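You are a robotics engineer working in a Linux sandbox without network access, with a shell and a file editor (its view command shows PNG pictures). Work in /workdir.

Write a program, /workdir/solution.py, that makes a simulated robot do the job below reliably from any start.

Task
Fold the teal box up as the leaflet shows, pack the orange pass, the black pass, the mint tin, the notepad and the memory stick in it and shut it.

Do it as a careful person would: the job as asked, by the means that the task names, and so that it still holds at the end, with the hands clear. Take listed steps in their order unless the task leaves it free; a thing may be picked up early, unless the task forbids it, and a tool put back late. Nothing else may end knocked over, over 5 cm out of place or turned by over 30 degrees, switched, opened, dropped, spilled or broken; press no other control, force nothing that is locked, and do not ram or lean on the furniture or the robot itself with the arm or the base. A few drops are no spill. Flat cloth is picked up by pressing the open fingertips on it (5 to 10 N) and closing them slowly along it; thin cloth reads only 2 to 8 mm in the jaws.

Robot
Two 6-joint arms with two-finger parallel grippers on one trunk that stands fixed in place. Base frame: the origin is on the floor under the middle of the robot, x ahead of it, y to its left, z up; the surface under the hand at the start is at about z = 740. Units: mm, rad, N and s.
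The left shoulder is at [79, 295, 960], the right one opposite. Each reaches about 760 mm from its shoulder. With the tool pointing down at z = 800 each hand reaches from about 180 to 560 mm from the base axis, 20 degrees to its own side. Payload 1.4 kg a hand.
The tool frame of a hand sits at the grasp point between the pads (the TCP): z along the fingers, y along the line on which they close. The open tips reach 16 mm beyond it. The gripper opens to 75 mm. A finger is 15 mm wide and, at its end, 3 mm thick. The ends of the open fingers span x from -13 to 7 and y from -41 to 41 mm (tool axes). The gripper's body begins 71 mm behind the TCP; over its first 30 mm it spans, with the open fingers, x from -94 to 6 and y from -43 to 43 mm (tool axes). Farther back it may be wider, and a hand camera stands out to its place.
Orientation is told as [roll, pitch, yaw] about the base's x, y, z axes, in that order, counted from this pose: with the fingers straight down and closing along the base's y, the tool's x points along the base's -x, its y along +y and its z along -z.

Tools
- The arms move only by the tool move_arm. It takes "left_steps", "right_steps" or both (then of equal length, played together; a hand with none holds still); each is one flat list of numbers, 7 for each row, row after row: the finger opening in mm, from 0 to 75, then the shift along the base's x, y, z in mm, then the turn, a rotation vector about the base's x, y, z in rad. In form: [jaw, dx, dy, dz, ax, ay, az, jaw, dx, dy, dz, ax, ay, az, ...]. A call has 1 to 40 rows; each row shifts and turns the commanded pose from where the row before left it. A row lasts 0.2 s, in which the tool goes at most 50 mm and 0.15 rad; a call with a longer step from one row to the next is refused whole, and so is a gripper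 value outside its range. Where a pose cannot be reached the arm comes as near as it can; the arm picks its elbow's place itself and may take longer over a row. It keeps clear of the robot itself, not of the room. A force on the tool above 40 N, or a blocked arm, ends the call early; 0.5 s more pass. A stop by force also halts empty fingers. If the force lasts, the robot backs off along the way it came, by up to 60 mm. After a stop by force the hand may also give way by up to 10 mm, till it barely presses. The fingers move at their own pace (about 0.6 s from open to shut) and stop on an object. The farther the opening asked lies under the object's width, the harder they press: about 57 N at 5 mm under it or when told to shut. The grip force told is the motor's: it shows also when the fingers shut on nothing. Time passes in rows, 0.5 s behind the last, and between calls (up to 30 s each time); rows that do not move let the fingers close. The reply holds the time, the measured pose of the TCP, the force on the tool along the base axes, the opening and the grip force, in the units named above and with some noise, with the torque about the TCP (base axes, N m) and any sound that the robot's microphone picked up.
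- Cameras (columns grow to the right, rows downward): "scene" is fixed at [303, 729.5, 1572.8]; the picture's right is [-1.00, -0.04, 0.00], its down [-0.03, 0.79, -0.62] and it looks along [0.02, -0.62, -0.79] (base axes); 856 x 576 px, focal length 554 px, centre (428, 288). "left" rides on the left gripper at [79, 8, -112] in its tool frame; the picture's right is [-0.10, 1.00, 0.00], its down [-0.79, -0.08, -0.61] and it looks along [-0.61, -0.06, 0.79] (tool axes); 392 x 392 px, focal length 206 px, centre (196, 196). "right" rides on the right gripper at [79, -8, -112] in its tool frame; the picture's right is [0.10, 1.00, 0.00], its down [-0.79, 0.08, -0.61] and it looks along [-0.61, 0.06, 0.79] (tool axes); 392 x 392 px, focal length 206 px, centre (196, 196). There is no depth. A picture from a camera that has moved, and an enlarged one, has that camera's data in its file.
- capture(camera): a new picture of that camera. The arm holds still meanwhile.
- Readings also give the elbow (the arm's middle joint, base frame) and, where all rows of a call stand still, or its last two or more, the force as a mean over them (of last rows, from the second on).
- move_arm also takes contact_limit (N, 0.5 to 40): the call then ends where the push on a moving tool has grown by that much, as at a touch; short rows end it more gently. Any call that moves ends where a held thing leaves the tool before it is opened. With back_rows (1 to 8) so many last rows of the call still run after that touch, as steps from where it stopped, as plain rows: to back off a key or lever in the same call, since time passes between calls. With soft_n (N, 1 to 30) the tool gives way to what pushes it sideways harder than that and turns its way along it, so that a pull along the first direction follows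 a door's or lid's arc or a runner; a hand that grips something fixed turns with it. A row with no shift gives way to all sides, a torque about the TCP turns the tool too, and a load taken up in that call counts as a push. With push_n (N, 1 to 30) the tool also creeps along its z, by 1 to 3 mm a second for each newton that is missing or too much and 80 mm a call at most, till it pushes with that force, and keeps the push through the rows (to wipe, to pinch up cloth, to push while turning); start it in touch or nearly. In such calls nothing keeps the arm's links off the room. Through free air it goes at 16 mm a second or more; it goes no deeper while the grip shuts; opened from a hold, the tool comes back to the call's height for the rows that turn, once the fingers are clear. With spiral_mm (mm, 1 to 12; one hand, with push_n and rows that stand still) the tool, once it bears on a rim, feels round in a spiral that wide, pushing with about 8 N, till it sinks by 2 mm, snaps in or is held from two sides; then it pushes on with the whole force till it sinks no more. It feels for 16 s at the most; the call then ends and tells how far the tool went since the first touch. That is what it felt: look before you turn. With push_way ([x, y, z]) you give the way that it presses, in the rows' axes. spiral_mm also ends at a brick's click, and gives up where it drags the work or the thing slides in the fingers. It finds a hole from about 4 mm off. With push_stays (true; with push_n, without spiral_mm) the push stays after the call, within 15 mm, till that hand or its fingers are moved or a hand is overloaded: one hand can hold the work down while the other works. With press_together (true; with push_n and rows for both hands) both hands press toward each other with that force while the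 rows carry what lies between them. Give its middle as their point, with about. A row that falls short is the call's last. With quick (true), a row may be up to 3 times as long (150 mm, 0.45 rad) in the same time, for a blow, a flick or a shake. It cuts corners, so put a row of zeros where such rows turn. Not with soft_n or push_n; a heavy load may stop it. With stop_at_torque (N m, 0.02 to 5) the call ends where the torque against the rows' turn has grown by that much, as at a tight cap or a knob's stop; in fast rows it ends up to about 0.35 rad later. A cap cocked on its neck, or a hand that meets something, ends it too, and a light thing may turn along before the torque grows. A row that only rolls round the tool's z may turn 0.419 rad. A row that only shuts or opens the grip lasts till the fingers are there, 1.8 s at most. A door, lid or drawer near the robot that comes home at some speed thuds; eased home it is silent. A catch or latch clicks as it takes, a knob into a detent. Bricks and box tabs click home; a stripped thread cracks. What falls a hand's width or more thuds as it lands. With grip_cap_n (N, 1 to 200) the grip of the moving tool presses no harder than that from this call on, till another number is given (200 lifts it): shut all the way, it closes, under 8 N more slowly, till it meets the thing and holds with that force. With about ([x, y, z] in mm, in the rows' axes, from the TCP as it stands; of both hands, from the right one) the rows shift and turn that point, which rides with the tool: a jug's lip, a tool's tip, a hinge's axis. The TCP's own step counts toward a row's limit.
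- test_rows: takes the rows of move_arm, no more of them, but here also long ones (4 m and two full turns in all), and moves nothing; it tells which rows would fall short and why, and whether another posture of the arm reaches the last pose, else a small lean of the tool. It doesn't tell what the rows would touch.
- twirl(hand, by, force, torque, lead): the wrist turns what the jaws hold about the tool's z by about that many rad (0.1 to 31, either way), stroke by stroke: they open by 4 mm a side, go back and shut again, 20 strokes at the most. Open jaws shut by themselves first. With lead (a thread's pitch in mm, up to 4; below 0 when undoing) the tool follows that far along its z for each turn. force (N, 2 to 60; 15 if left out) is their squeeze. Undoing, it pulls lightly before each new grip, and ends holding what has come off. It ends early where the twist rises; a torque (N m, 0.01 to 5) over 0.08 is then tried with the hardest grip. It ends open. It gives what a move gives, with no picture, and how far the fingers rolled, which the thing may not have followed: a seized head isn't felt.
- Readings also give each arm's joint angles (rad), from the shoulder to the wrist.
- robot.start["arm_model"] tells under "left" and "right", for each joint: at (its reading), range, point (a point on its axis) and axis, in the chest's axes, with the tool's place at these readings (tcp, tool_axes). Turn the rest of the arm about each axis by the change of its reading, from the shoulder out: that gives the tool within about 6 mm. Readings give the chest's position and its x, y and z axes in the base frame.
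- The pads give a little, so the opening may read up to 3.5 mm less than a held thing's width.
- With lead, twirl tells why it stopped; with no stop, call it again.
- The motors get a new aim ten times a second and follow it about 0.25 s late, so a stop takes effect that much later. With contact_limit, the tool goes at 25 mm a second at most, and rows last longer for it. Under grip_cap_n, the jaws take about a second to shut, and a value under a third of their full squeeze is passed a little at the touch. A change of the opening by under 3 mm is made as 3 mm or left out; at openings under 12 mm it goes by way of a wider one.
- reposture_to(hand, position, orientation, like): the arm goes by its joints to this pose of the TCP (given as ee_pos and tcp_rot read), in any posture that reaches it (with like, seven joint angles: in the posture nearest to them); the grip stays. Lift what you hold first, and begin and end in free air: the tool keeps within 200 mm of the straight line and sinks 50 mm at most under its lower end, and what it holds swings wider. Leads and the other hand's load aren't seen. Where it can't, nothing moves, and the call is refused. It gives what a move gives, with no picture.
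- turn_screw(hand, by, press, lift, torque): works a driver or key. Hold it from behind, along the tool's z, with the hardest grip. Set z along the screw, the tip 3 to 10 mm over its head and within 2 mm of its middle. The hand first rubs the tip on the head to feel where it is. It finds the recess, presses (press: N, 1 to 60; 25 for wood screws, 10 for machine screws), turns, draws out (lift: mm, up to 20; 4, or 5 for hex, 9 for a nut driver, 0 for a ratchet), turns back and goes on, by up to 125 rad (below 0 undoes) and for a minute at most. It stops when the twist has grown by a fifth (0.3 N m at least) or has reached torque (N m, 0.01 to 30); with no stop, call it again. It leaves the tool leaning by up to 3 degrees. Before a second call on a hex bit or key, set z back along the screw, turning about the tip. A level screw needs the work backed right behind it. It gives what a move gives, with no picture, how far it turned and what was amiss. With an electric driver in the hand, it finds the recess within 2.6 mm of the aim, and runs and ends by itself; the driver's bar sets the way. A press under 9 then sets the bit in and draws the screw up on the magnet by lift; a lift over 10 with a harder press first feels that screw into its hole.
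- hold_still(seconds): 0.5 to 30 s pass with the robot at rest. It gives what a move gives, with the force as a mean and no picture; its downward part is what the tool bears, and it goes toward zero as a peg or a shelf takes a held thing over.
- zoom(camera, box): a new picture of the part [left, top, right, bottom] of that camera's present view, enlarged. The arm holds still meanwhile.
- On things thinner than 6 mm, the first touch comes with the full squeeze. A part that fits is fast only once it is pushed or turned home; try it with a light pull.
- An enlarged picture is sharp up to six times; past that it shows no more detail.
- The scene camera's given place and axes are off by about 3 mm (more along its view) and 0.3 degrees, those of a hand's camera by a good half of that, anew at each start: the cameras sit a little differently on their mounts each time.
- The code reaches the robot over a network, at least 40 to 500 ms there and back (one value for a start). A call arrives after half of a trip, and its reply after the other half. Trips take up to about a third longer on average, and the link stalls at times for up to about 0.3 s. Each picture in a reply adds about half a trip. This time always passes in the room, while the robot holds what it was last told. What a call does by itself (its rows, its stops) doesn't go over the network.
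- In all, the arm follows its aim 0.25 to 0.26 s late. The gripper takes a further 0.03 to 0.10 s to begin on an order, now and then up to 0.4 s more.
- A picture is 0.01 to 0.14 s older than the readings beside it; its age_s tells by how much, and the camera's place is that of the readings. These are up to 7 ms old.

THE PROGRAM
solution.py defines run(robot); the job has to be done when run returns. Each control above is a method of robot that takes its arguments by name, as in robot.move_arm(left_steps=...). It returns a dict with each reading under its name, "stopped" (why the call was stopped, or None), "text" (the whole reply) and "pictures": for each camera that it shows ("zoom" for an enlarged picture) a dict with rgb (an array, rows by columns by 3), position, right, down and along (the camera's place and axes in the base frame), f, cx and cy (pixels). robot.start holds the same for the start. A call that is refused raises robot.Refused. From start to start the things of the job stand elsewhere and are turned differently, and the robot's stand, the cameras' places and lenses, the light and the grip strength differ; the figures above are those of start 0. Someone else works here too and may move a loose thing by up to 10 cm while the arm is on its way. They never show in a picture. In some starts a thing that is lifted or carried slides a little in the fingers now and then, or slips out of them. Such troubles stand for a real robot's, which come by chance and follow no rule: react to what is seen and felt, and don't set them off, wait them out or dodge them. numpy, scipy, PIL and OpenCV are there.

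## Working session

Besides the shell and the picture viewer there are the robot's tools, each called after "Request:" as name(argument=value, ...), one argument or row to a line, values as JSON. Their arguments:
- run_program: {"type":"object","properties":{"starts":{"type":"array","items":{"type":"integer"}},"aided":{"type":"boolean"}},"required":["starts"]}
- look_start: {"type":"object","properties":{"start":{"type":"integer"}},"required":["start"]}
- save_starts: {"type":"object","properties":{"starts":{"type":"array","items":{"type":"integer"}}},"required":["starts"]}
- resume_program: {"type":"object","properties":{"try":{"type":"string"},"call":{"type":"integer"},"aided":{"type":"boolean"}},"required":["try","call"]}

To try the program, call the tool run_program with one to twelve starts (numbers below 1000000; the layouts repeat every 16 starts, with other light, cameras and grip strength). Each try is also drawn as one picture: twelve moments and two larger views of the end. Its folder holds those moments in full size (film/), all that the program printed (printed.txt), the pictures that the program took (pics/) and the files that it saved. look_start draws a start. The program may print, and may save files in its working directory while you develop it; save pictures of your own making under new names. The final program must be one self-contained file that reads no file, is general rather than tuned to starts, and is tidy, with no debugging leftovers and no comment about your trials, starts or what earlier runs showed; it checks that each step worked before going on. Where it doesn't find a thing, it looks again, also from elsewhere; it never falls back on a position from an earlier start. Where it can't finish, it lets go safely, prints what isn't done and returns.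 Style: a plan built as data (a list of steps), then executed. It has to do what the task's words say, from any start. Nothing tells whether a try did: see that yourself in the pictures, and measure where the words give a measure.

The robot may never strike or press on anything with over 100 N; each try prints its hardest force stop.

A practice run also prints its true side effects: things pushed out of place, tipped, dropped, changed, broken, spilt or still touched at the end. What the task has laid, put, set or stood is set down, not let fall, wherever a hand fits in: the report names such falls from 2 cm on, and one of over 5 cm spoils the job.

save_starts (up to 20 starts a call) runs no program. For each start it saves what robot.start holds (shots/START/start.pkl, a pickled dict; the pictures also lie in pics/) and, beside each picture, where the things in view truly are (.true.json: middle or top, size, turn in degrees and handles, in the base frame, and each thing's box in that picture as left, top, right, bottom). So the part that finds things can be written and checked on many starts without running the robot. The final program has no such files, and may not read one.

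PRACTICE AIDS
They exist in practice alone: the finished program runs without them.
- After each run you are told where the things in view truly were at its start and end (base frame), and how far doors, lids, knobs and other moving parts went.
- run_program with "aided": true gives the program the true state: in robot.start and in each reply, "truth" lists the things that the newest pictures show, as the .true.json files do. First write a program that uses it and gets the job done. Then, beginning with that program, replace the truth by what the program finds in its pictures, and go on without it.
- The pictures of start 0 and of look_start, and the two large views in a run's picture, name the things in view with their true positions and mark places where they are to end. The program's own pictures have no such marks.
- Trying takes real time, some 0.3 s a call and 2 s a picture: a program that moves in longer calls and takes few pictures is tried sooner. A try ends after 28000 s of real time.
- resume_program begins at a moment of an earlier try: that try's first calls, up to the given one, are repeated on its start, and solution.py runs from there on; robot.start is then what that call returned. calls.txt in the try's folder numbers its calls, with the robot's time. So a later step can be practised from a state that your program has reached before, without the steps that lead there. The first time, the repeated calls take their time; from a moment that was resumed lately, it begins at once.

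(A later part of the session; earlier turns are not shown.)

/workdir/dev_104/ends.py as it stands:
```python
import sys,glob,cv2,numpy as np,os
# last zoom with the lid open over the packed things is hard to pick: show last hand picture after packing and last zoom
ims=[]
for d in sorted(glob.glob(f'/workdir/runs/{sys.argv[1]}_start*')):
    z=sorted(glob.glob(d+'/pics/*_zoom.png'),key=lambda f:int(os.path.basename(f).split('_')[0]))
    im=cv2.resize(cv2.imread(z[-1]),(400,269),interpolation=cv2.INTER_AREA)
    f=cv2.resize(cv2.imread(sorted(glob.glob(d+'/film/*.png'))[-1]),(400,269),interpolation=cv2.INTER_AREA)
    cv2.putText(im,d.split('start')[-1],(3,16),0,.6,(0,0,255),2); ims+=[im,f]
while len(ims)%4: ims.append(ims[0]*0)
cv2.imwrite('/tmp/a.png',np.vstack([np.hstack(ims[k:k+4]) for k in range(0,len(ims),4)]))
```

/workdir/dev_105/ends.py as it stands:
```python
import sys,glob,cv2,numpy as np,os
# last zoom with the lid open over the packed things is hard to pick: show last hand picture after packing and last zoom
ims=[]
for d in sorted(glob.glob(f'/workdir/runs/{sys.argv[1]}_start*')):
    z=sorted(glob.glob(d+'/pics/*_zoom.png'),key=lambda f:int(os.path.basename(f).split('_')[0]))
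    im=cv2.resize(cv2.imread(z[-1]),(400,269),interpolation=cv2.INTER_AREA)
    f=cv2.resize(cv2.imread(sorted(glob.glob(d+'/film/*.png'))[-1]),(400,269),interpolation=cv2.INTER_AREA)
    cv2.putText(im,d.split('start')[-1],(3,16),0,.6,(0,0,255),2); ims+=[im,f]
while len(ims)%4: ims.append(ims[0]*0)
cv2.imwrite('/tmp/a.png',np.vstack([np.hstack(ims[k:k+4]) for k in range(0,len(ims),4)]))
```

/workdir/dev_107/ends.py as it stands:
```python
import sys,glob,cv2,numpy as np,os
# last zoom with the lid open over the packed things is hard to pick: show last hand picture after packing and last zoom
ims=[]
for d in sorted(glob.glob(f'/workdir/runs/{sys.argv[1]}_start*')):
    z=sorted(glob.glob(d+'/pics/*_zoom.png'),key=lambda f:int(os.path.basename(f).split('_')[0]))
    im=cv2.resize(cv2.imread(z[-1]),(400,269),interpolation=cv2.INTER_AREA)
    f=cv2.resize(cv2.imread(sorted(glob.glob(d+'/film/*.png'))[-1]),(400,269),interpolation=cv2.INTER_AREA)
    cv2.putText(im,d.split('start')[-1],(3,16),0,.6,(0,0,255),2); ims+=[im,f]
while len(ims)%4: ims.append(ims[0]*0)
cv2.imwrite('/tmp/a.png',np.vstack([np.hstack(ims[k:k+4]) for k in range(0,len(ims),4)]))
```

Request:
run_program(
  starts=[212,213,214,215,216,217,218,219,220,221,222,223],
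)

```text
start 212: the program ran to its end; ended at 1833 s after 887 calls; force stops 0; side effects: none; picture: runs/107_start212/film.png
truly, at the start (base frame, mm): teal box middle [522.0, -85.0, 741.0], turned 32.0 degrees; orange pass middle [418.0, -334.0, 748.0], turned 51.0 degrees; teal box inside top [521.0, -84.0, 743.0], turned 32.0 degrees; black pass middle [631.0, -383.0, 748.0], turned 0.0 degrees; mint tin middle [536.0, 287.0, 749.0], turned -44.0 degrees; notepad middle [651.0, 494.0, 749.0], turned -43.0 degrees; memory stick middle [446.0, 491.0, 749.0], turned 15.0 degrees; teal box left back ear middle [347.0, -55.0, 741.0], turned to 0.0 degrees (shut 90.0, open 0.0); teal box left side middle [408.0, -155.0, 741.0], turned to 0.0 degrees (shut 90.0, open 0.0); teal box left lid wing middle [294.0, 51.0, 741.0], turned to 0.0 degrees (shut 90.0, open 0.0); teal box back wall middle [460.0, 16.0, 741.0], turned to -0.0 degrees (shut 90.0, open 0.0); teal box left front ear middle [470.0, -255.0, 741.0], turned to -0.0 degrees (shut 90.0, open 0.0); teal box lid middle [401.0, 112.0, 741.0], turned to -0.0 degrees (shut 90.0, open 0.0); teal box front wall middle [584.0, -186.0, 741.0], turned to -0.0 degrees (shut 90.0, open 0.0); teal box wall top middle [599.0, -211.0, 741.0], turned to -0.0 degrees (shut 90.0, open 0.0); teal box lid flap middle [344.0, 204.0, 741.0], turned to 0.0 degrees (shut 90.0, open 0.0)
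truly, at the end (base frame, mm): teal box middle [413.0, -33.0, 741.0], turned -21.0 degrees; teal box inside top [414.0, -31.0, 743.0], turned -21.0 degrees; green lanyard head middle [450.0, -739.0, 795.0], turned -90.0 degrees; pass sleeve middle [350.0, -811.0, 784.0], turned -90.0 degrees; teal box wall top middle [382.0, -115.0, 795.0], turned to 89.7 degrees (shut 90.0, open 0.0); teal box front wall middle [381.0, -118.0, 768.0], turned to 89.5 degrees (shut 90.0, open 0.0); teal box inner wall middle [383.0, -112.0, 768.0], turned to 89.5 degrees (shut 90.0, open 0.0)
truly, parts that move: teal box left back ear turns from 90 (shut) to 0 (open) degrees: 0 at the start, -76.7 to 155.9 on the way, 91 at the end; teal box left side turns from 90 (shut) to 0 (open) degrees: 0 at the start, 0 to 160.4 on the way, 90.6 at the end; teal box left lid wing turns from 90 (shut) to 0 (open) degrees: 0 at the start, 0 to 158.1 on the way, 90.8 at the end; teal box back wall turns from 90 (shut) to 0 (open) degrees: -0 at the start, -0.1 to 87.9 on the way, 87.9 at the end; teal box left front ear turns from 90 (shut) to 0 (open) degrees: -0 at the start, -76.8 to 140.4 on the way, 89.6 at the end; teal box lid turns from 90 (shut) to 0 (open) degrees: -0 at the start, -1.6 to 94.3 on the way, 94.3 at the end; teal box front wall turns from 90 (shut) to 0 (open) degrees: -0 at the start, -0.1 to 90.5 on the way, 89.5 at the end; teal box wall top turns from 90 (shut) to 0 (open) degrees: -0 at the start, -0 to 98.2 on the way, 89.7 at the end

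start 213: the program ran to its end; ended at 1599 s after 761 calls; force stops 1, the hardest at 40 N; side effects: none; picture: runs/107_start213/film.png
truly, at the start (base frame, mm): teal box middle [357.0, -60.0, 741.0], turned 4.0 degrees; orange pass middle [246.0, -398.0, 748.0], turned 159.0 degrees; teal box inside top [357.0, -59.0, 743.0], turned 4.0 degrees; black pass middle [498.0, -349.0, 748.0], turned 16.0 degrees; mint tin middle [267.0, 475.0, 749.0], turned -72.0 degrees; notepad middle [470.0, 320.0, 749.0], turned 128.0 degrees; memory stick middle [345.0, 509.0, 749.0], turned 81.0 degrees; teal box inner wall middle [369.0, -238.0, 741.0], turned to -0.0 degrees (shut 90.0, open 0.0); teal box wall top middle [367.0, -208.0, 741.0], turned to -0.0 degrees (shut 90.0, open 0.0); teal box lid flap middle [336.0, 279.0, 741.0], turned to 0.0 degrees (shut 90.0, open 0.0); teal box front wall middle [365.0, -178.0, 741.0], turned to -0.0 degrees (shut 90.0, open 0.0); teal box left front ear middle [232.0, -186.0, 741.0], turned to -0.0 degrees (shut 90.0, open 0.0); teal box right front ear middle [498.0, -169.0, 741.0], turned to -0.0 degrees (shut 90.0, open 0.0); long lanyard rest middle [241.0, -815.0, 765.0], turned -90.0 degrees
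truly, at the end (base frame, mm): teal box middle [380.0, -29.0, 741.0], turned -1.0 degrees; green lanyard head middle [250.0, -739.0, 795.0], turned -90.0 degrees; teal box wall top middle [378.0, -118.0, 795.0], turned to 90.0 degrees (shut 90.0, open 0.0); long lanyard rest middle [241.0, -815.0, 765.0], turned -90.0 degrees; teal box front wall middle [378.0, -121.0, 768.0], turned to 89.5 degrees (shut 90.0, open 0.0); teal box inner wall middle [378.0, -114.0, 768.0], turned to 89.2 degrees (shut 90.0, open 0.0); teal box lid flap middle [378.0, -110.0, 774.0], turned to 87.9 degrees (shut 90.0, open 0.0)
truly, parts that move: teal box inner wall turns from 90 (shut) to 0 (open) degrees: -0 at the start, -0 to 111.3 on the way, 89.2 at the end; teal box wall top turns from 90 (shut) to 0 (open) degrees: -0 at the start, -0 to 104 on the way, 90 at the end; teal box lid flap turns from 90 (shut) to 0 (open) degrees: 0 at the start, 0 to 131 on the way, 87.9 at the end; teal box front wall turns from 90 (shut) to 0 (open) degrees: -0 at the start, -0.1 to 90.5 on the way, 89.5 at the end; teal box left front ear turns from 90 (shut) to 0 (open) degrees: -0 at the start, -76.2 to 137.5 on the way, 89.6 at the end; teal box right front ear turns from 90 (shut) to 0 (open) degrees: -0 at the start, -76.9 to 145 on the way, 89.6 at the end; teal box left lid wing turns from 90 (shut) to 0 (open) degrees: 0 at the start, 0 to 154.5 on the way, 90.6 at the end; teal box lid turns from 90 (shut) to 0 (open) degrees: 0 at the start, -1.7 to 91.7 on the way, 91.7 at the end

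start 214: the program ran to its end; ended at 202 s after 128 calls; force stops 0; side effects: none; picture: runs/107_start214/film.png
truly, at the start (base frame, mm): teal box middle [509.0, 59.0, 741.0], turned 13.0 degrees; orange pass middle [446.0, -266.0, 748.0], turned 48.0 degrees; teal box inside top [508.0, 60.0, 743.0], turned 13.0 degrees; black pass middle [682.0, -235.0, 748.0], turned -95.0 degrees; mint tin middle [541.0, 587.0, 749.0], turned -12.0 degrees; notepad middle [449.0, 536.0, 749.0], turned -7.0 degrees; memory stick middle [704.0, 374.0, 749.0], turned 113.0 degrees; teal box left lid wing middle [336.0, 259.0, 741.0], turned to 0.0 degrees (shut 90.0, open 0.0); teal box left back ear middle [352.0, 143.0, 741.0], turned to 0.0 degrees (shut 90.0, open 0.0); green lanyard head middle [450.0, -689.0, 795.0], turned -90.0 degrees; teal box lid middle [456.0, 284.0, 741.0], turned to 0.0 degrees (shut 90.0, open 0.0); teal box back wall middle [482.0, 174.0, 741.0], turned to -0.0 degrees (shut 90.0, open 0.0); teal box lid flap middle [431.0, 389.0, 741.0], turned to 0.0 degrees (shut 90.0, open 0.0); teal box left side middle [379.0, 28.0, 741.0], turned to 0.0 degrees (shut 90.0, open 0.0); long lanyard rest middle [441.0, -765.0, 765.0], turned -90.0 degrees; teal box right lid wing middle [575.0, 315.0, 741.0], turned to 0.0 degrees (shut 90.0, open 0.0)
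truly, at the end (base frame, mm): teal box middle [509.0, 59.0, 741.0], turned 13.0 degrees; orange pass middle [446.0, -266.0, 748.0], turned 48.0 degrees; teal box inside top [508.0, 60.0, 743.0], turned 13.0 degrees; black pass middle [682.0, -235.0, 748.0], turned -95.0 degrees; mint tin middle [541.0, 587.0, 749.0], turned -12.0 degrees; notepad middle [449.0, 536.0, 749.0], turned -7.0 degrees; memory stick middle [704.0, 374.0, 749.0], turned 113.0 degrees; green lanyard head middle [450.0, -689.0, 795.0], turned -90.0 degrees; teal box lid flap middle [431.0, 389.0, 741.0], turned to 0.0 degrees (shut 90.0, open 0.0); pass sleeve middle [350.0, -761.0, 784.0], turned -90.0 degrees; long lanyard rest middle [441.0, -765.0, 765.0], turned -90.0 degrees; pass sleeve middle [350.0, -833.0, 784.0], turned -90.0 degrees; teal box lid middle [456.0, 284.0, 741.0], turned to 0.0 degrees (shut 90.0, open 0.0); teal box right lid wing middle [575.0, 315.0, 741.0], turned to 0.0 degrees (shut 90.0, open 0.0); teal box left lid wing middle [336.0, 259.0, 741.0], turned to 0.0 degrees (shut 90.0, open 0.0); pass sleeve middle [350.0, -905.0, 784.0], turned -90.0 degrees
truly, parts that move: teal box left lid wing turns from 90 (shut) to 0 (open) degrees: 0 at the start, 0 to 0 on the way, 0 at the end; teal box left back ear turns from 90 (shut) to 0 (open) degrees: 0 at the start, 0 to 0 on the way, 0 at the end; teal box lid turns from 90 (shut) to 0 (open) degrees: 0 at the start, 0 to 0 on the way, 0 at the end; teal box back wall turns from 90 (shut) to 0 (open) degrees: -0 at the start, -0 to -0 on the way, -0 at the end; teal box lid flap turns from 90 (shut) to 0 (open) degrees: 0 at the start, 0 to 0 on the way, 0 at the end; teal box left side turns from 90 (shut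) to 0 (open) degrees: 0 at the start, 0 to 0 on the way, 0 at the end; teal box right lid wing turns from 90 (shut) to 0 (open) degrees: 0 at the start, 0 to 0 on the way, 0 at the end; teal box left front ear turns from 90 (shut) to 0 (open) degrees: -0 at the start, -0 to -0 on the way, -0 at the end
Not done: Fetch orange pass, Fetch black pass, Fetch mint tin, Fetch notepad, Fetch memory stick, Fold right side, Push right side, Fold left side, Push left side, Push left front ear, Push left back ear, Push right front ear, Push right back ear, Fold wall top, Push left front ear, Push left back ear, Push right front ear, Push right back ear, RaiseFront front wall, RollIn front wall, Fold right lid wing, Fold left lid wing, Fold lid flap, Fold right lid wing, Fold left lid wing, RaiseBack back wall, StandBack back wall, Pack orange pass, Pack black pass, Pack mint tin, Pack notepad, Pack memory stick, Pack orange pass, Pack black pass, Pack mint tin, Pack notepad, Pack memory stick, Shut lid; the memory stick can't be found.

start 215: the program ran to its end; ended at 1714 s after 735 calls; force stops 0; side effects: none; picture: runs/107_start215/film.png
truly, at the start (base frame, mm): teal box middle [475.0, -81.0, 741.0], turned -1.0 degrees; orange pass middle [337.0, -441.0, 748.0], turned 43.0 degrees; teal box inside top [475.0, -80.0, 743.0], turned -1.0 degrees; black pass middle [495.0, -419.0, 748.0], turned 125.0 degrees; mint tin middle [306.0, 386.0, 749.0], turned -19.0 degrees; notepad middle [485.0, 536.0, 749.0], turned 55.0 degrees; memory stick middle [650.0, 455.0, 749.0], turned 15.0 degrees; teal box left front ear middle [340.0, -196.0, 741.0], turned to -0.0 degrees (shut 90.0, open 0.0); teal box inner wall middle [472.0, -259.0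, 741.0], turned to -0.0 degrees (shut 90.0, open 0.0); green lanyard head middle [350.0, -739.0, 795.0], turned -90.0 degrees; teal box wall top middle [472.0, -229.0, 741.0], turned to -0.0 degrees (shut 90.0, open 0.0); teal box front wall middle [473.0, -200.0, 741.0], turned to -0.0 degrees (shut 90.0, open 0.0); teal box left side middle [342.0, -79.0, 741.0], turned to 0.0 degrees (shut 90.0, open 0.0); teal box lid flap middle [482.0, 258.0, 741.0], turned to 0.0 degrees (shut 90.0, open 0.0); long lanyard rest middle [341.0, -815.0, 765.0], turned -90.0 degrees; teal box left lid wing middle [357.0, 156.0, 741.0], turned to 0.0 degrees (shut 90.0, open 0.0)
truly, at the end (base frame, mm): green lanyard head middle [350.0, -739.0, 795.0], turned -90.0 degrees; teal box wall top middle [384.0, -132.0, 795.0], turned to 90.3 degrees (shut 90.0, open 0.0); long lanyard rest middle [341.0, -815.0, 765.0], turned -90.0 degrees; teal box front wall middle [384.0, -135.0, 768.0], turned to 89.5 degrees (shut 90.0, open 0.0); teal box inner wall middle [384.0, -128.0, 768.0], turned to 89.0 degrees (shut 90.0, open 0.0); teal box lid flap middle [384.0, -124.0, 768.0], turned to 86.0 degrees (shut 90.0, open 0.0)
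truly, parts that move: teal box left front ear turns from 90 (shut) to 0 (open) degrees: -0 at the start, -73.4 to 137.7 on the way, 89.6 at the end; teal box inner wall turns from 90 (shut) to 0 (open) degrees: -0 at the start, -1.3 to 110.2 on the way, 89 at the end; teal box wall top turns from 90 (shut) to 0 (open) degrees: -0 at the start, -0 to 97.8 on the way, 90.3 at the end; teal box front wall turns from 90 (shut) to 0 (open) degrees: -0 at the start, -0.1 to 90.6 on the way, 89.5 at the end; teal box left side turns from 90 (shut) to 0 (open) degrees: 0 at the start, 0 to 159.3 on the way, 90.5 at the end; teal box lid flap turns from 90 (shut) to 0 (open) degrees: 0 at the start, 0 to 129.6 on the way, 86 at the end; teal box left lid wing turns from 90 (shut) to 0 (open) degrees: 0 at the start, 0 to 154.2 on the way, 90.7 at the end; teal box back wall turns from 90 (shut) to 0 (open) degrees: -0 at the start, -0.1 to 87.8 on the way, 87.8 at the end

start 216: the program ran to its end; ended at 1570 s after 765 calls; force stops 0; side effects: none; picture: runs/107_start216/film.png
truly, at the start (base frame, mm): teal box middle [386.0, -141.0, 741.0], turned -8.0 degrees; orange pass middle [384.0, -517.0, 748.0], turned -167.0 degrees; teal box inside top [386.0, -140.0, 743.0], turned -8.0 degrees; black pass middle [596.0, -453.0, 748.0], turned 81.0 degrees; mint tin middle [267.0, 304.0, 749.0], turned 138.0 degrees; notepad middle [480.0, 345.0, 749.0], turned -95.0 degrees; memory stick middle [617.0, 251.0, 749.0], turned -170.0 degrees; teal box left lid wing middle [297.0, 108.0, 741.0], turned to 0.0 degrees (shut 90.0, open 0.0); teal box lid middle [418.0, 88.0, 741.0], turned to 0.0 degrees (shut 90.0, open 0.0); teal box front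 wall middle [369.0, -258.0, 741.0], turned to -0.0 degrees (shut 90.0, open 0.0); teal box left back ear middle [271.0, -6.0, 741.0], turned to 0.0 degrees (shut 90.0, open 0.0); teal box wall top middle [364.0, -288.0, 741.0], turned to -0.0 degrees (shut 90.0, open 0.0); teal box left front ear middle [237.0, -239.0, 741.0], turned to -0.0 degrees (shut 90.0, open 0.0); teal box lid flap middle [434.0, 195.0, 741.0], turned to 0.0 degrees (shut 90.0, open 0.0); teal box inner wall middle [360.0, -317.0, 741.0], turned to -0.0 degrees (shut 90.0, open 0.0); teal box back wall middle [402.0, -24.0, 741.0], turned to -0.0 degrees (shut 90.0, open 0.0)
truly, at the end (base frame, mm): teal box middle [357.0, -114.0, 741.0], turned 10.0 degrees; teal box wall top middle [373.0, -201.0, 794.0], turned to 91.3 degrees (shut 90.0, open 0.0); teal box front wall middle [373.0, -204.0, 768.0], turned to 89.5 degrees (shut 90.0, open 0.0); teal box inner wall middle [372.0, -197.0, 768.0], turned to 87.9 degrees (shut 90.0, open 0.0); teal box lid flap middle [371.0, -193.0, 769.0], turned to 86.5 degrees (shut 90.0, open 0.0); teal box left side middle [253.0, -133.0, 768.0], turned to 90.6 degrees (shut 90.0, open 0.0); teal box left lid wing middle [258.0, -128.0, 772.0], turned to 96.6 degrees (shut 90.0, open 0.0); teal box lid middle [356.0, -107.0, 793.0], turned to 93.3 degrees (shut 90.0, open 0.0)
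truly, parts that move: teal box left lid wing turns from 90 (shut) to 0 (open) degrees: 0 at the start, 0 to 162 on the way, 96.6 at the end; teal box lid turns from 90 (shut) to 0 (open) degrees: 0 at the start, -2 to 93.3 on the way, 93.3 at the end; teal box front wall turns from 90 (shut) to 0 (open) degrees: -0 at the start, -0.1 to 90.5 on the way, 89.5 at the end; teal box left back ear turns from 90 (shut) to 0 (open) degrees: 0 at the start, -77.2 to 152.1 on the way, 89.5 at the end; teal box wall top turns from 90 (shut) to 0 (open) degrees: -0 at the start, -0 to 101 on the way, 91.3 at the end; teal box left front ear turns from 90 (shut) to 0 (open) degrees: -0 at the start, -74.8 to 141.8 on the way, 89.6 at the end; teal box lid flap turns from 90 (shut) to 0 (open) degrees: 0 at the start, 0 to 132.4 on the way, 86.5 at the end; teal box inner wall turns from 90 (shut) to 0 (open) degrees: -0 at the start, -0 to 110.5 on the way, 87.9 at the end

start 217: the program ran to its end; ended at 1510 s after 715 calls; force stops 0; side effects: none; picture: runs/107_start217/film.png
truly, at the start (base frame, mm): teal box middle [445.0, -4.0, 741.0], turned -12.0 degrees; orange pass middle [350.0, -358.0, 748.0], turned -114.0 degrees; teal box inside top [445.0, -2.0, 743.0], turned -12.0 degrees; black pass middle [497.0, -427.0, 748.0], turned 24.0 degrees; mint tin middle [320.0, 384.0, 749.0], turned 46.0 degrees; notepad middle [396.0, 506.0, 749.0], turned 95.0 degrees; memory stick middle [506.0, 429.0, 749.0], turned 133.0 degrees; teal box left front ear middle [290.0, -92.0, 741.0], turned to -0.0 degrees (shut 90.0, open 0.0); teal box left side middle [314.0, 23.0, 741.0], turned to 0.0 degrees (shut 90.0, open 0.0); teal box front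 wall middle [420.0, -120.0, 741.0], turned to -0.0 degrees (shut 90.0, open 0.0); teal box wall top middle [414.0, -149.0, 741.0], turned to -0.0 degrees (shut 90.0, open 0.0); teal box inner wall middle [408.0, -178.0, 741.0], turned to -0.0 degrees (shut 90.0, open 0.0); teal box left back ear middle [338.0, 138.0, 741.0], turned to 0.0 degrees (shut 90.0, open 0.0); teal box back wall middle [469.0, 112.0, 741.0], turned to -0.0 degrees (shut 90.0, open 0.0); teal box right front ear middle [551.0, -146.0, 741.0], turned to -0.0 degrees (shut 90.0, open 0.0); teal box left lid wing middle [373.0, 251.0, 741.0], turned to 0.0 degrees (shut 90.0, open 0.0)
truly, at the end (base frame, mm): green lanyard head middle [350.0, -739.0, 795.0], turned -90.0 degrees; teal box wall top middle [391.0, -117.0, 795.0], turned to 90.0 degrees (shut 90.0, open 0.0); long lanyard rest middle [341.0, -815.0, 765.0], turned -90.0 degrees; teal box front wall middle [391.0, -120.0, 768.0], turned to 89.5 degrees (shut 90.0, open 0.0); teal box inner wall middle [391.0, -113.0, 768.0], turned to 89.2 degrees (shut 90.0, open 0.0); teal box lid flap middle [391.0, -108.0, 766.0], turned to 85.7 degrees (shut 90.0, open 0.0)
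truly, parts that move: teal box left front ear turns from 90 (shut) to 0 (open) degrees: -0 at the start, -77.4 to 140.8 on the way, 89.6 at the end; teal box left side turns from 90 (shut) to 0 (open) degrees: 0 at the start, 0 to 160.6 on the way, 90.6 at the end; teal box front wall turns from 90 (shut) to 0 (open) degrees: -0 at the start, -0.1 to 90.6 on the way, 89.5 at the end; teal box wall top turns from 90 (shut) to 0 (open) degrees: -0 at the start, -0 to 104.8 on the way, 90 at the end; teal box inner wall turns from 90 (shut) to 0 (open) degrees: -0 at the start, -3.2 to 110.3 on the way, 89.2 at the end; teal box left back ear turns from 90 (shut) to 0 (open) degrees: 0 at the start, -77.4 to 157.9 on the way, 90.7 at the end; teal box back wall turns from 90 (shut) to 0 (open) degrees: -0 at the start, -0.1 to 88 on the way, 88 at the end; teal box right front ear turns from 90 (shut) to 0 (open) degrees: -0 at the start, -74.9 to 148.9 on the way, 89.6 at the end

start 218: the program ran to its end; ended at 1606 s after 774 calls; force stops 0; side effects: none; picture: runs/107_start218/film.png
truly, at the start (base frame, mm): teal box middle [425.0, 141.0, 741.0], turned 143.0 degrees; orange pass middle [414.0, -241.0, 748.0], turned -172.0 degrees; teal box inside top [424.0, 139.0, 743.0], turned 143.0 degrees; black pass middle [616.0, -221.0, 748.0], turned -101.0 degrees; mint tin middle [332.0, 510.0, 749.0], turned -69.0 degrees; notepad middle [540.0, 431.0, 749.0], turned -12.0 degrees; memory stick middle [427.0, 521.0, 749.0], turned 106.0 degrees; teal box right side middle [319.0, 222.0, 741.0], turned to 0.0 degrees (shut 90.0, open 0.0); teal box right front ear middle [391.0, 315.0, 741.0], turned to 0.0 degrees (shut 90.0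, open 0.0); teal box right back ear middle [248.0, 128.0, 741.0], turned to 0.0 degrees (shut 90.0, open 0.0); teal box front wall middle [497.0, 235.0, 741.0], turned to -0.0 degrees (shut 90.0, open 0.0); teal box wall top middle [515.0, 259.0, 741.0], turned to -0.0 degrees (shut 90.0, open 0.0); teal box back wall middle [354.0, 47.0, 741.0], turned to -0.0 degrees (shut 90.0, open 0.0); teal box lid flap middle [219.0, -129.0, 741.0], turned to 0.0 degrees (shut 90.0, open 0.0); teal box inner wall middle [533.0, 282.0, 741.0], turned to -0.0 degrees (shut 90.0, open 0.0); teal box left lid wing middle [381.0, -120.0, 741.0], turned to 0.0 degrees (shut 90.0, open 0.0)
truly, at the end (base frame, mm): teal box middle [356.0, 90.0, 741.0], turned 179.0 degrees; green lanyard head middle [350.0, -689.0, 795.0], turned -90.0 degrees; pass sleeve middle [250.0, -761.0, 784.0], turned -90.0 degrees; teal box wall top middle [358.0, 179.0, 795.0], turned to 90.1 degrees (shut 90.0, open 0.0); teal box front wall middle [358.0, 182.0, 768.0], turned to 89.5 degrees (shut 90.0, open 0.0); teal box inner wall middle [358.0, 175.0, 768.0], turned to 89.2 degrees (shut 90.0, open 0.0); teal box lid flap middle [358.0, 171.0, 770.0], turned to 86.7 degrees (shut 90.0, open 0.0); long lanyard rest middle [341.0, -765.0, 765.0], turned -90.0 degrees; teal box right side middle [250.0, 92.0, 768.0], turned to 90.6 degrees (shut 90.0, open 0.0); teal box right lid wing middle [254.0, 88.0, 772.0], turned to 91.0 degrees (shut 90.0, open 0.0); teal box lid middle [356.0, 83.0, 793.0], turned to 93.1 degrees (shut 90.0, open 0.0)
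truly, parts that move: teal box right side turns from 90 (shut) to 0 (open) degrees: 0 at the start, 0 to 159.6 on the way, 90.6 at the end; teal box right front ear turns from 90 (shut) to 0 (open) degrees: 0 at the start, -72.5 to 137.7 on the way, 89.6 at the end; teal box right back ear turns from 90 (shut) to 0 (open) degrees: 0 at the start, -74.1 to 153.9 on the way, 90.8 at the end; teal box front wall turns from 90 (shut) to 0 (open) degrees: -0 at the start, -0.1 to 90.6 on the way, 89.5 at the end; teal box wall top turns from 90 (shut) to 0 (open) degrees: -0 at the start, -0 to 103.6 on the way, 90.1 at the end; teal box back wall turns from 90 (shut) to 0 (open) degrees: -0 at the start, -0.1 to 87.8 on the way, 87.8 at the end; teal box lid flap turns from 90 (shut) to 0 (open) degrees: 0 at the start, 0 to 132.1 on the way, 86.7 at the end; teal box inner wall turns from 90 (shut) to 0 (open) degrees: -0 at the start, -0 to 110.4 on the way, 89.2 at the end

start 219: the program ran to its end; ended at 1732 s after 693 calls; force stops 0; side effects: none; picture: runs/107_start219/film.png
truly, at the start (base frame, mm): teal box middle [326.0, -21.0, 741.0], turned 3.0 degrees; orange pass middle [248.0, -390.0, 748.0], turned -22.0 degrees; teal box inside top [326.0, -19.0, 743.0], turned 3.0 degrees; black pass middle [375.0, -315.0, 748.0], turned -23.0 degrees; mint tin middle [506.0, 480.0, 749.0], turned 124.0 degrees; notepad middle [488.0, 349.0, 749.0], turned 118.0 degrees; memory stick middle [324.0, 481.0, 749.0], turned 124.0 degrees; teal box lid middle [316.0, 210.0, 741.0], turned to 0.0 degrees (shut 90.0, open 0.0); teal box lid flap middle [311.0, 319.0, 741.0], turned to 0.0 degrees (shut 90.0, open 0.0); teal box right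 lid wing middle [438.0, 219.0, 741.0], turned to 0.0 degrees (shut 90.0, open 0.0); teal box left side middle [193.0, -26.0, 741.0], turned to 0.0 degrees (shut 90.0, open 0.0); teal box left front ear middle [198.0, -144.0, 741.0], turned to -0.0 degrees (shut 90.0, open 0.0); teal box front wall middle [331.0, -139.0, 741.0], turned to -0.0 degrees (shut 90.0, open 0.0); teal box wall top middle [332.0, -169.0, 741.0], turned to -0.0 degrees (shut 90.0, open 0.0); teal box back wall middle [321.0, 98.0, 741.0], turned to -0.0 degrees (shut 90.0, open 0.0); teal box left lid wing middle [193.0, 209.0, 741.0], turned to 0.0 degrees (shut 90.0, open 0.0)
truly, at the end (base frame, mm): green lanyard head middle [250.0, -689.0, 795.0], turned -90.0 degrees; long lanyard rest middle [241.0, -765.0, 765.0], turned -90.0 degrees; teal box wall top middle [393.0, -122.0, 794.0], turned to 90.8 degrees (shut 90.0, open 0.0); teal box front wall middle [393.0, -125.0, 768.0], turned to 89.5 degrees (shut 90.0, open 0.0); teal box inner wall middle [393.0, -118.0, 768.0], turned to 88.4 degrees (shut 90.0, open 0.0); teal box lid flap middle [393.0, -114.0, 768.0], turned to 86.2 degrees (shut 90.0, open 0.0)
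truly, parts that move: teal box lid turns from 90 (shut) to 0 (open) degrees: 0 at the start, -1.6 to 93.8 on the way, 93.6 at the end; teal box lid flap turns from 90 (shut) to 0 (open) degrees: 0 at the start, 0 to 130.9 on the way, 86.2 at the end; teal box right lid wing turns from 90 (shut) to 0 (open) degrees: 0 at the start, 0 to 158.7 on the way, 94.6 at the end; teal box left side turns from 90 (shut) to 0 (open) degrees: 0 at the start, 0 to 160.8 on the way, 90.3 at the end; teal box left front ear turns from 90 (shut) to 0 (open) degrees: -0 at the start, -78.2 to 138.1 on the way, 89.6 at the end; teal box front wall turns from 90 (shut) to 0 (open) degrees: -0 at the start, -0.1 to 90.5 on the way, 89.5 at the end; teal box wall top turns from 90 (shut) to 0 (open) degrees: -0 at the start, -0 to 103.7 on the way, 90.8 at the end; teal box back wall turns from 90 (shut) to 0 (open) degrees: -0 at the start, -0.1 to 38.3 on the way, 38.2 at the end

start 220: the program ran to its end; ended at 1721 s after 862 calls; force stops 1, the hardest at 40 N; side effects: none; picture: runs/107_start220/film.png
truly, at the start (base frame, mm): teal box middle [425.0, -112.0, 741.0], turned -9.0 degrees; orange pass middle [271.0, -417.0, 748.0], turned 86.0 degrees; teal box inside top [425.0, -110.0, 743.0], turned -9.0 degrees; black pass middle [406.0, -477.0, 748.0], turned 1.0 degrees; mint tin middle [298.0, 270.0, 749.0], turned -152.0 degrees; notepad middle [304.0, 451.0, 749.0], turned 174.0 degrees; memory stick middle [446.0, 350.0, 749.0], turned 137.0 degrees; teal box left lid wing middle [339.0, 139.0, 741.0], turned to 0.0 degrees (shut 90.0, open 0.0); teal box left back ear middle [311.0, 24.0, 741.0], turned to 0.0 degrees (shut 90.0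, open 0.0); teal box left side middle [293.0, -92.0, 741.0], turned to 0.0 degrees (shut 90.0, open 0.0); teal box left front ear middle [275.0, -208.0, 741.0], turned to -0.0 degrees (shut 90.0, open 0.0); teal box lid middle [460.0, 117.0, 741.0], turned to 0.0 degrees (shut 90.0, open 0.0); teal box back wall middle [443.0, 5.0, 741.0], turned to -0.0 degrees (shut 90.0, open 0.0); teal box front wall middle [407.0, -229.0, 741.0], turned to -0.0 degrees (shut 90.0, open 0.0); teal box lid flap middle [476.0, 224.0, 741.0], turned to 0.0 degrees (shut 90.0, open 0.0); teal box wall top middle [402.0, -258.0, 741.0], turned to -0.0 degrees (shut 90.0, open 0.0)
truly, at the end (base frame, mm): green lanyard head middle [300.0, -789.0, 795.0], turned -90.0 degrees; teal box wall top middle [372.0, -185.0, 794.0], turned to 92.6 degrees (shut 90.0, open 0.0); teal box front wall middle [372.0, -188.0, 768.0], turned to 89.5 degrees (shut 90.0, open 0.0); teal box inner wall middle [372.0, -181.0, 768.0], turned to 86.6 degrees (shut 90.0, open 0.0); teal box lid flap middle [372.0, -177.0, 766.0], turned to 85.7 degrees (shut 90.0, open 0.0); pass sleeve middle [200.0, -861.0, 784.0], turned -90.0 degrees; teal box left side middle [267.0, -95.0, 768.0], turned to 90.4 degrees (shut 90.0, open 0.0); teal box left lid wing middle [271.0, -91.0, 770.0], turned to 90.6 degrees (shut 90.0, open 0.0)
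truly, parts that move: teal box left lid wing turns from 90 (shut) to 0 (open) degrees: 0 at the start, 0 to 157.3 on the way, 90.6 at the end; teal box left back ear turns from 90 (shut) to 0 (open) degrees: 0 at the start, -77.5 to 156.6 on the way, 92.4 at the end; teal box left side turns from 90 (shut) to 0 (open) degrees: 0 at the start, 0 to 160.6 on the way, 90.4 at the end; teal box left front ear turns from 90 (shut) to 0 (open) degrees: -0 at the start, -77.6 to 141.6 on the way, 89.6 at the end; teal box lid turns from 90 (shut) to 0 (open) degrees: 0 at the start, -1.7 to 94.1 on the way, 94.1 at the end; teal box back wall turns from 90 (shut) to 0 (open) degrees: -0 at the start, -0.8 to 90.6 on the way, 88 at the end; teal box front wall turns from 90 (shut) to 0 (open) degrees: -0 at the start, -0.1 to 90.6 on the way, 89.5 at the end; teal box lid flap turns from 90 (shut) to 0 (open) degrees: 0 at the start, 0 to 128.8 on the way, 85.7 at the end

start 221: the program ran to its end; ended at 1628 s after 714 calls; force stops 1, the hardest at 40 N; side effects: none; picture: runs/107_start221/film.png
truly, at the start (base frame, mm): teal box middle [382.0, -137.0, 741.0], turned 31.0 degrees; orange pass middle [371.0, -456.0, 748.0], turned -34.0 degrees; teal box inside top [381.0, -136.0, 743.0], turned 31.0 degrees; black pass middle [572.0, -341.0, 748.0], turned 129.0 degrees; mint tin middle [492.0, 338.0, 749.0], turned -11.0 degrees; notepad middle [458.0, 226.0, 749.0], turned -91.0 degrees; memory stick middle [537.0, 448.0, 749.0], turned -5.0 degrees; teal box left side middle [268.0, -205.0, 741.0], turned to 0.0 degrees (shut 90.0, open 0.0); teal box front wall middle [443.0, -239.0, 741.0], turned to -0.0 degrees (shut 90.0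, open 0.0); teal box back wall middle [322.0, -35.0, 741.0], turned to -0.0 degrees (shut 90.0, open 0.0); teal box wall top middle [458.0, -264.0, 741.0], turned to -0.0 degrees (shut 90.0, open 0.0); teal box left front ear middle [328.0, -306.0, 741.0], turned to -0.0 degrees (shut 90.0, open 0.0); teal box left back ear middle [208.0, -104.0, 741.0], turned to 0.0 degrees (shut 90.0, open 0.0); teal box right side middle [497.0, -69.0, 741.0], turned to 0.0 degrees (shut 90.0, open 0.0); teal box inner wall middle [473.0, -289.0, 741.0], turned to -0.0 degrees (shut 90.0, open 0.0); teal box right front ear middle [557.0, -170.0, 741.0], turned to -0.0 degrees (shut 90.0, open 0.0)
truly, at the end (base frame, mm): teal box middle [367.0, -75.0, 741.0], turned 1.0 degrees; green lanyard head middle [300.0, -789.0, 795.0], turned -90.0 degrees; teal box wall top middle [368.0, -163.0, 795.0], turned to 89.8 degrees (shut 90.0, open 0.0); teal box front wall middle [368.0, -166.0, 768.0], turned to 89.5 degrees (shut 90.0, open 0.0); teal box inner wall middle [368.0, -159.0, 768.0], turned to 89.4 degrees (shut 90.0, open 0.0); teal box lid flap middle [368.0, -155.0, 767.0], turned to 86.2 degrees (shut 90.0, open 0.0); pass sleeve middle [200.0, -861.0, 784.0], turned -90.0 degrees; long lanyard rest middle [291.0, -865.0, 765.0], turned -90.0 degrees
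truly, parts that move: teal box left side turns from 90 (shut) to 0 (open) degrees: 0 at the start, 0 to 160.1 on the way, 90.5 at the end; teal box front wall turns from 90 (shut) to 0 (open) degrees: -0 at the start, -0.1 to 90.6 on the way, 89.5 at the end; teal box back wall turns from 90 (shut) to 0 (open) degrees: -0 at the start, -0.1 to 88.4 on the way, 88.4 at the end; teal box wall top turns from 90 (shut) to 0 (open) degrees: -0 at the start, -0 to 98.3 on the way, 89.8 at the end; teal box left front ear turns from 90 (shut) to 0 (open) degrees: -0 at the start, -73.8 to 140.8 on the way, 89.6 at the end; teal box left back ear turns from 90 (shut) to 0 (open) degrees: 0 at the start, -75.7 to 157 on the way, 93.1 at the end; teal box right side turns from 90 (shut) to 0 (open) degrees: 0 at the start, 0 to 160.5 on the way, 90.6 at the end; teal box inner wall turns from 90 (shut) to 0 (open) degrees: -0 at the start, -0 to 110.1 on the way, 89.4 at the end

start 222: the program ran to its end; ended at 1747 s after 827 calls; force stops 0; side effects: none; picture: runs/107_start222/film.png
truly, at the start (base frame, mm): teal box middle [454.0, 42.0, 741.0], turned -10.0 degrees; orange pass middle [347.0, -234.0, 748.0], turned 11.0 degrees; teal box inside top [454.0, 44.0, 743.0], turned -10.0 degrees; black pass middle [705.0, -250.0, 748.0], turned 34.0 degrees; mint tin middle [535.0, 450.0, 749.0], turned -5.0 degrees; notepad middle [545.0, 578.0, 749.0], turned 167.0 degrees; memory stick middle [340.0, 483.0, 749.0], turned -162.0 degrees; teal box left front ear middle [303.0, -51.0, 741.0], turned to -0.0 degrees (shut 90.0, open 0.0); teal box left back ear middle [343.0, 181.0, 741.0], turned to 0.0 degrees (shut 90.0, open 0.0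); teal box left lid wing middle [374.0, 295.0, 741.0], turned to 0.0 degrees (shut 90.0, open 0.0); teal box left side middle [323.0, 65.0, 741.0], turned to 0.0 degrees (shut 90.0, open 0.0); teal box front wall middle [434.0, -74.0, 741.0], turned to -0.0 degrees (shut 90.0, open 0.0); teal box back wall middle [474.0, 159.0, 741.0], turned to -0.0 degrees (shut 90.0, open 0.0); teal box wall top middle [428.0, -104.0, 741.0], turned to -0.0 degrees (shut 90.0, open 0.0); teal box lid middle [494.0, 270.0, 741.0], turned to 0.0 degrees (shut 90.0, open 0.0); teal box inner wall middle [423.0, -133.0, 741.0], turned to -0.0 degrees (shut 90.0, open 0.0)
truly, at the end (base frame, mm): teal box middle [408.0, 31.0, 741.0], turned -15.0 degrees; green lanyard head middle [350.0, -689.0, 795.0], turned -90.0 degrees; pass sleeve middle [250.0, -761.0, 784.0], turned -90.0 degrees; long lanyard rest middle [341.0, -765.0, 765.0], turned -90.0 degrees; pass sleeve middle [250.0, -833.0, 784.0], turned -90.0 degrees
truly, parts that move: teal box left front ear turns from 90 (shut) to 0 (open) degrees: -0 at the start, -77.9 to 142.9 on the way, 89.6 at the end; teal box left back ear turns from 90 (shut) to 0 (open) degrees: 0 at the start, -77.9 to 152.7 on the way, 90.5 at the end; teal box left lid wing turns from 90 (shut) to 0 (open) degrees: 0 at the start, 0 to 162.2 on the way, 90.8 at the end; teal box left side turns from 90 (shut) to 0 (open) degrees: 0 at the start, 0 to 160.7 on the way, 90.6 at the end; teal box front wall turns from 90 (shut) to 0 (open) degrees: -0 at the start, -0.1 to 90.5 on the way, 89.5 at the end; teal box back wall turns from 90 (shut) to 0 (open) degrees: -0 at the start, -0 to 88.1 on the way, 88.1 at the end; teal box wall top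 turns from 90 (shut) to 0 (open) degrees: -0 at the start, -0 to 109.3 on the way, 90 at the end; teal box lid turns from 90 (shut) to 0 (open) degrees: 0 at the start, -1.5 to 94.1 on the way, 93.9 at the end

start 223: the program ran to its end; ended at 1334 s after 687 calls; force stops 0; side effects: none; picture: runs/107_start223/film.png
truly, at the start (base frame, mm): teal box middle [404.0, -71.0, 741.0], turned -7.0 degrees; orange pass middle [318.0, -452.0, 748.0], turned -157.0 degrees; teal box inside top [404.0, -69.0, 743.0], turned -7.0 degrees; black pass middle [483.0, -365.0, 748.0], turned -114.0 degrees; mint tin middle [320.0, 340.0, 749.0], turned 106.0 degrees; notepad middle [356.0, 465.0, 749.0], turned 93.0 degrees; memory stick middle [400.0, 377.0, 749.0], turned -58.0 degrees; teal box left lid wing middle [312.0, 178.0, 741.0], turned to 0.0 degrees (shut 90.0, open 0.0); teal box lid middle [433.0, 159.0, 741.0], turned to 0.0 degrees (shut 90.0, open 0.0); teal box lid flap middle [448.0, 266.0, 741.0], turned to 0.0 degrees (shut 90.0, open 0.0); teal box left back ear middle [287.0, 63.0, 741.0], turned to 0.0 degrees (shut 90.0, open 0.0); teal box back wall middle [419.0, 47.0, 741.0], turned to -0.0 degrees (shut 90.0, open 0.0); teal box right lid wing middle [556.0, 146.0, 741.0], turned to 0.0 degrees (shut 90.0, open 0.0); teal box left side middle [271.0, -53.0, 741.0], turned to 0.0 degrees (shut 90.0, open 0.0); teal box inner wall middle [381.0, -247.0, 741.0], turned to -0.0 degrees (shut 90.0, open 0.0); teal box right back ear middle [551.0, 29.0, 741.0], turned to 0.0 degrees (shut 90.0, open 0.0)
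truly, at the end (base frame, mm): teal box middle [362.0, -62.0, 741.0], turned 0.0 degrees; green lanyard head middle [300.0, -789.0, 795.0], turned -90.0 degrees; teal box wall top middle [363.0, -151.0, 794.0], turned to 90.5 degrees (shut 90.0, open 0.0); teal box front wall middle [363.0, -154.0, 768.0], turned to 89.5 degrees (shut 90.0, open 0.0); teal box inner wall middle [363.0, -147.0, 768.0], turned to 88.7 degrees (shut 90.0, open 0.0); teal box lid flap middle [363.0, -143.0, 768.0], turned to 86.4 degrees (shut 90.0, open 0.0)
truly, parts that move: teal box left lid wing turns from 90 (shut) to 0 (open) degrees: 0 at the start, 0 to 160.9 on the way, 91.2 at the end; teal box lid turns from 90 (shut) to 0 (open) degrees: 0 at the start, -1.7 to 93.5 on the way, 93.5 at the end; teal box lid flap turns from 90 (shut) to 0 (open) degrees: 0 at the start, 0 to 127.3 on the way, 86.4 at the end; teal box left back ear turns from 90 (shut) to 0 (open) degrees: 0 at the start, -76.1 to 160 on the way, 94.3 at the end; teal box back wall turns from 90 (shut) to 0 (open) degrees: -0 at the start, -0.1 to 88.7 on the way, 88.1 at the end; teal box right lid wing turns from 90 (shut) to 0 (open) degrees: 0 at the start, 0 to 159.1 on the way, 94.6 at the end; teal box left side turns from 90 (shut) to 0 (open) degrees: 0 at the start, 0 to 160.2 on the way, 90.6 at the end; teal box inner wall turns from 90 (shut) to 0 (open) degrees: -0 at the start, -1.3 to 110.1 on the way, 88.7 at the end
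```

```bash
cd /workdir/dev; python3 ends.py 107; cp /tmp/a.png /tmp/ends.png; ls ../runs/107_start214/pics | grep png | tr '\n' ' '; cat sheet.py
```

```text
000_left.png 000_right.png 000_scene.png 003_scene.png 004_zoom.png 006_left.png 009_left.png 011_left.png 014_left.png 016_left.png 018_left.png 021_left.png 023_left.png 026_left.png 029_left.png 033_right.png 035_right.png 037_right.png 040_right.png 042_right.png 044_right.png 047_right.png 049_right.png 051_right.png 054_right.png 056_scene.png 057_scene.png 058_left.png 059_right.png 061_left.png 066_right.png 068_left.png 071_right.png 073_right.png 076_left.png 078_left.png 080_left.png 085_scene.png 087_left.png 090_left.png 092_left.png 095_scene.png 097_left.png 100_left.png 102_left.png 105_scene.png 107_left.png 109_left.png 112_left.png 114_scene.png 115_left.png 116_right.png 118_left.png 122_right.png 124_left.png 127_right.png 129_left.png 131_right.png 133_left.png 136_right.png 138_left.png 141_right.png 144_left.png 146_right.png import sys,glob,cv2,numpy as np,os
run,a,b=sys.argv[1],int(sys.argv[2]),int(sys.argv[3]); cols=int(sys.argv[4]) if len(sys.argv)>4 else 4; S=int(sys.argv[5]) if len(sys.argv)>5 else 392
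fs=[f for f in sorted(glob.glob(f'/workdir/runs/{run}/pics/*.png'),key=lambda f:int(os.path.basename(f).split('_')[0])) if a<=int(os.path.basename(f).split('_')[0])<=b]
ims=[]
for f in fs:
    im=cv2.imread(f); s=S/max(im.shape[:2]); im=cv2.resize(im,None,fx=s,fy=s,interpolation=cv2.INTER_AREA); c=np.zeros((S,S,3),np.uint8); c[:im.shape[0],:im.shape[1]]=im[:S,:S]
    cv2.putText(c,os.path.basename(f)[:-4],(3,14),0,.5,(0,255,255),1); ims.append(c)
while len(ims)%cols: ims.append(ims[0]*0)
cv2.imwrite('/tmp/a.png',np.vstack([np.hstack(ims[k:k+cols]) for k in range(0,len(ims),cols)]))
```

View /tmp/ends.png

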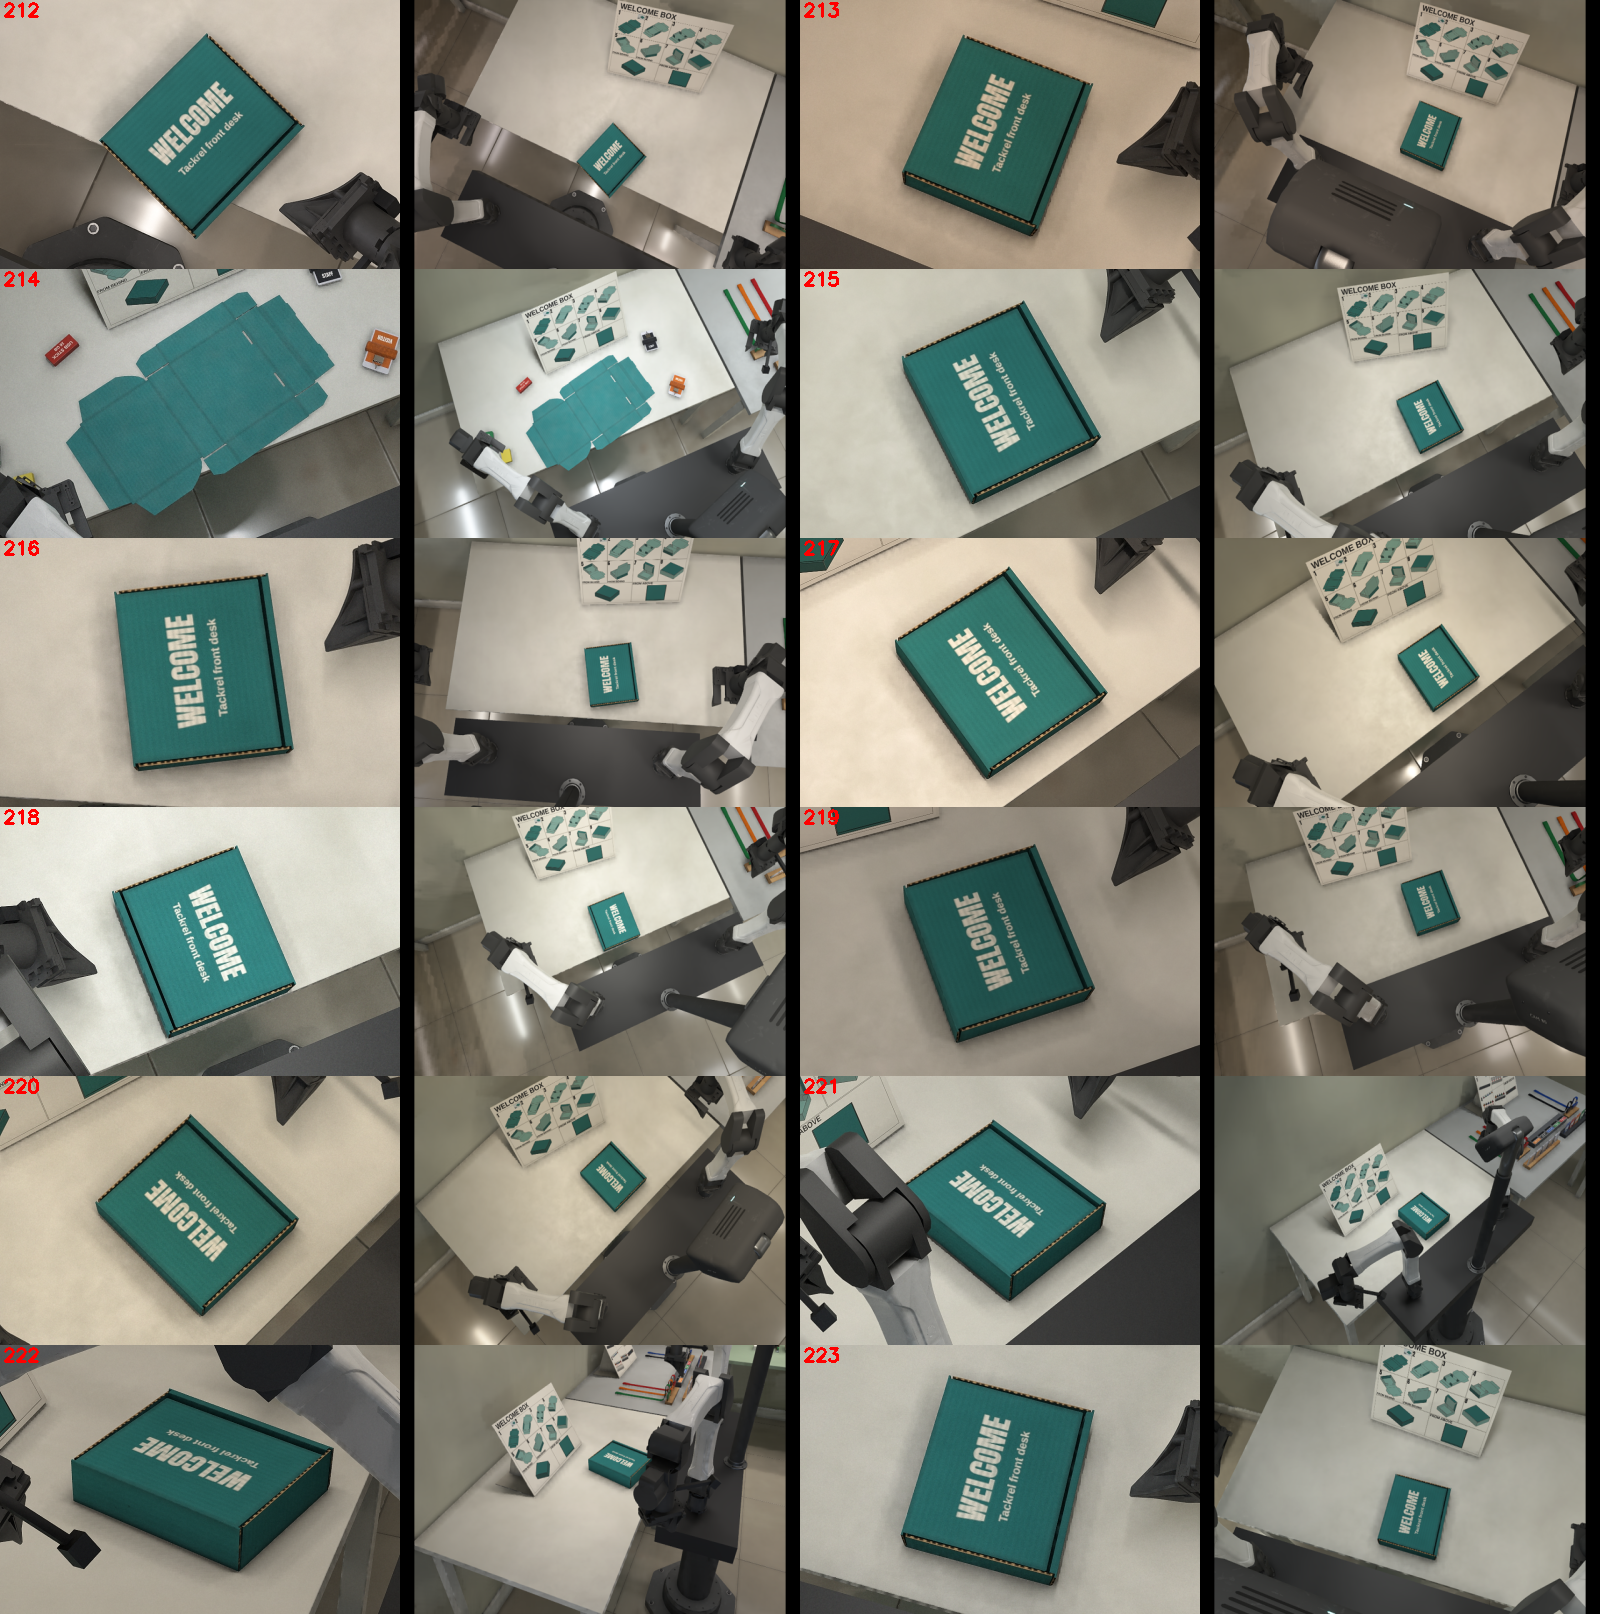

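```bash
cd /workdir/dev; python3 sheet.py 107_start214 76 129 5 330
```

```text
(no output)
```

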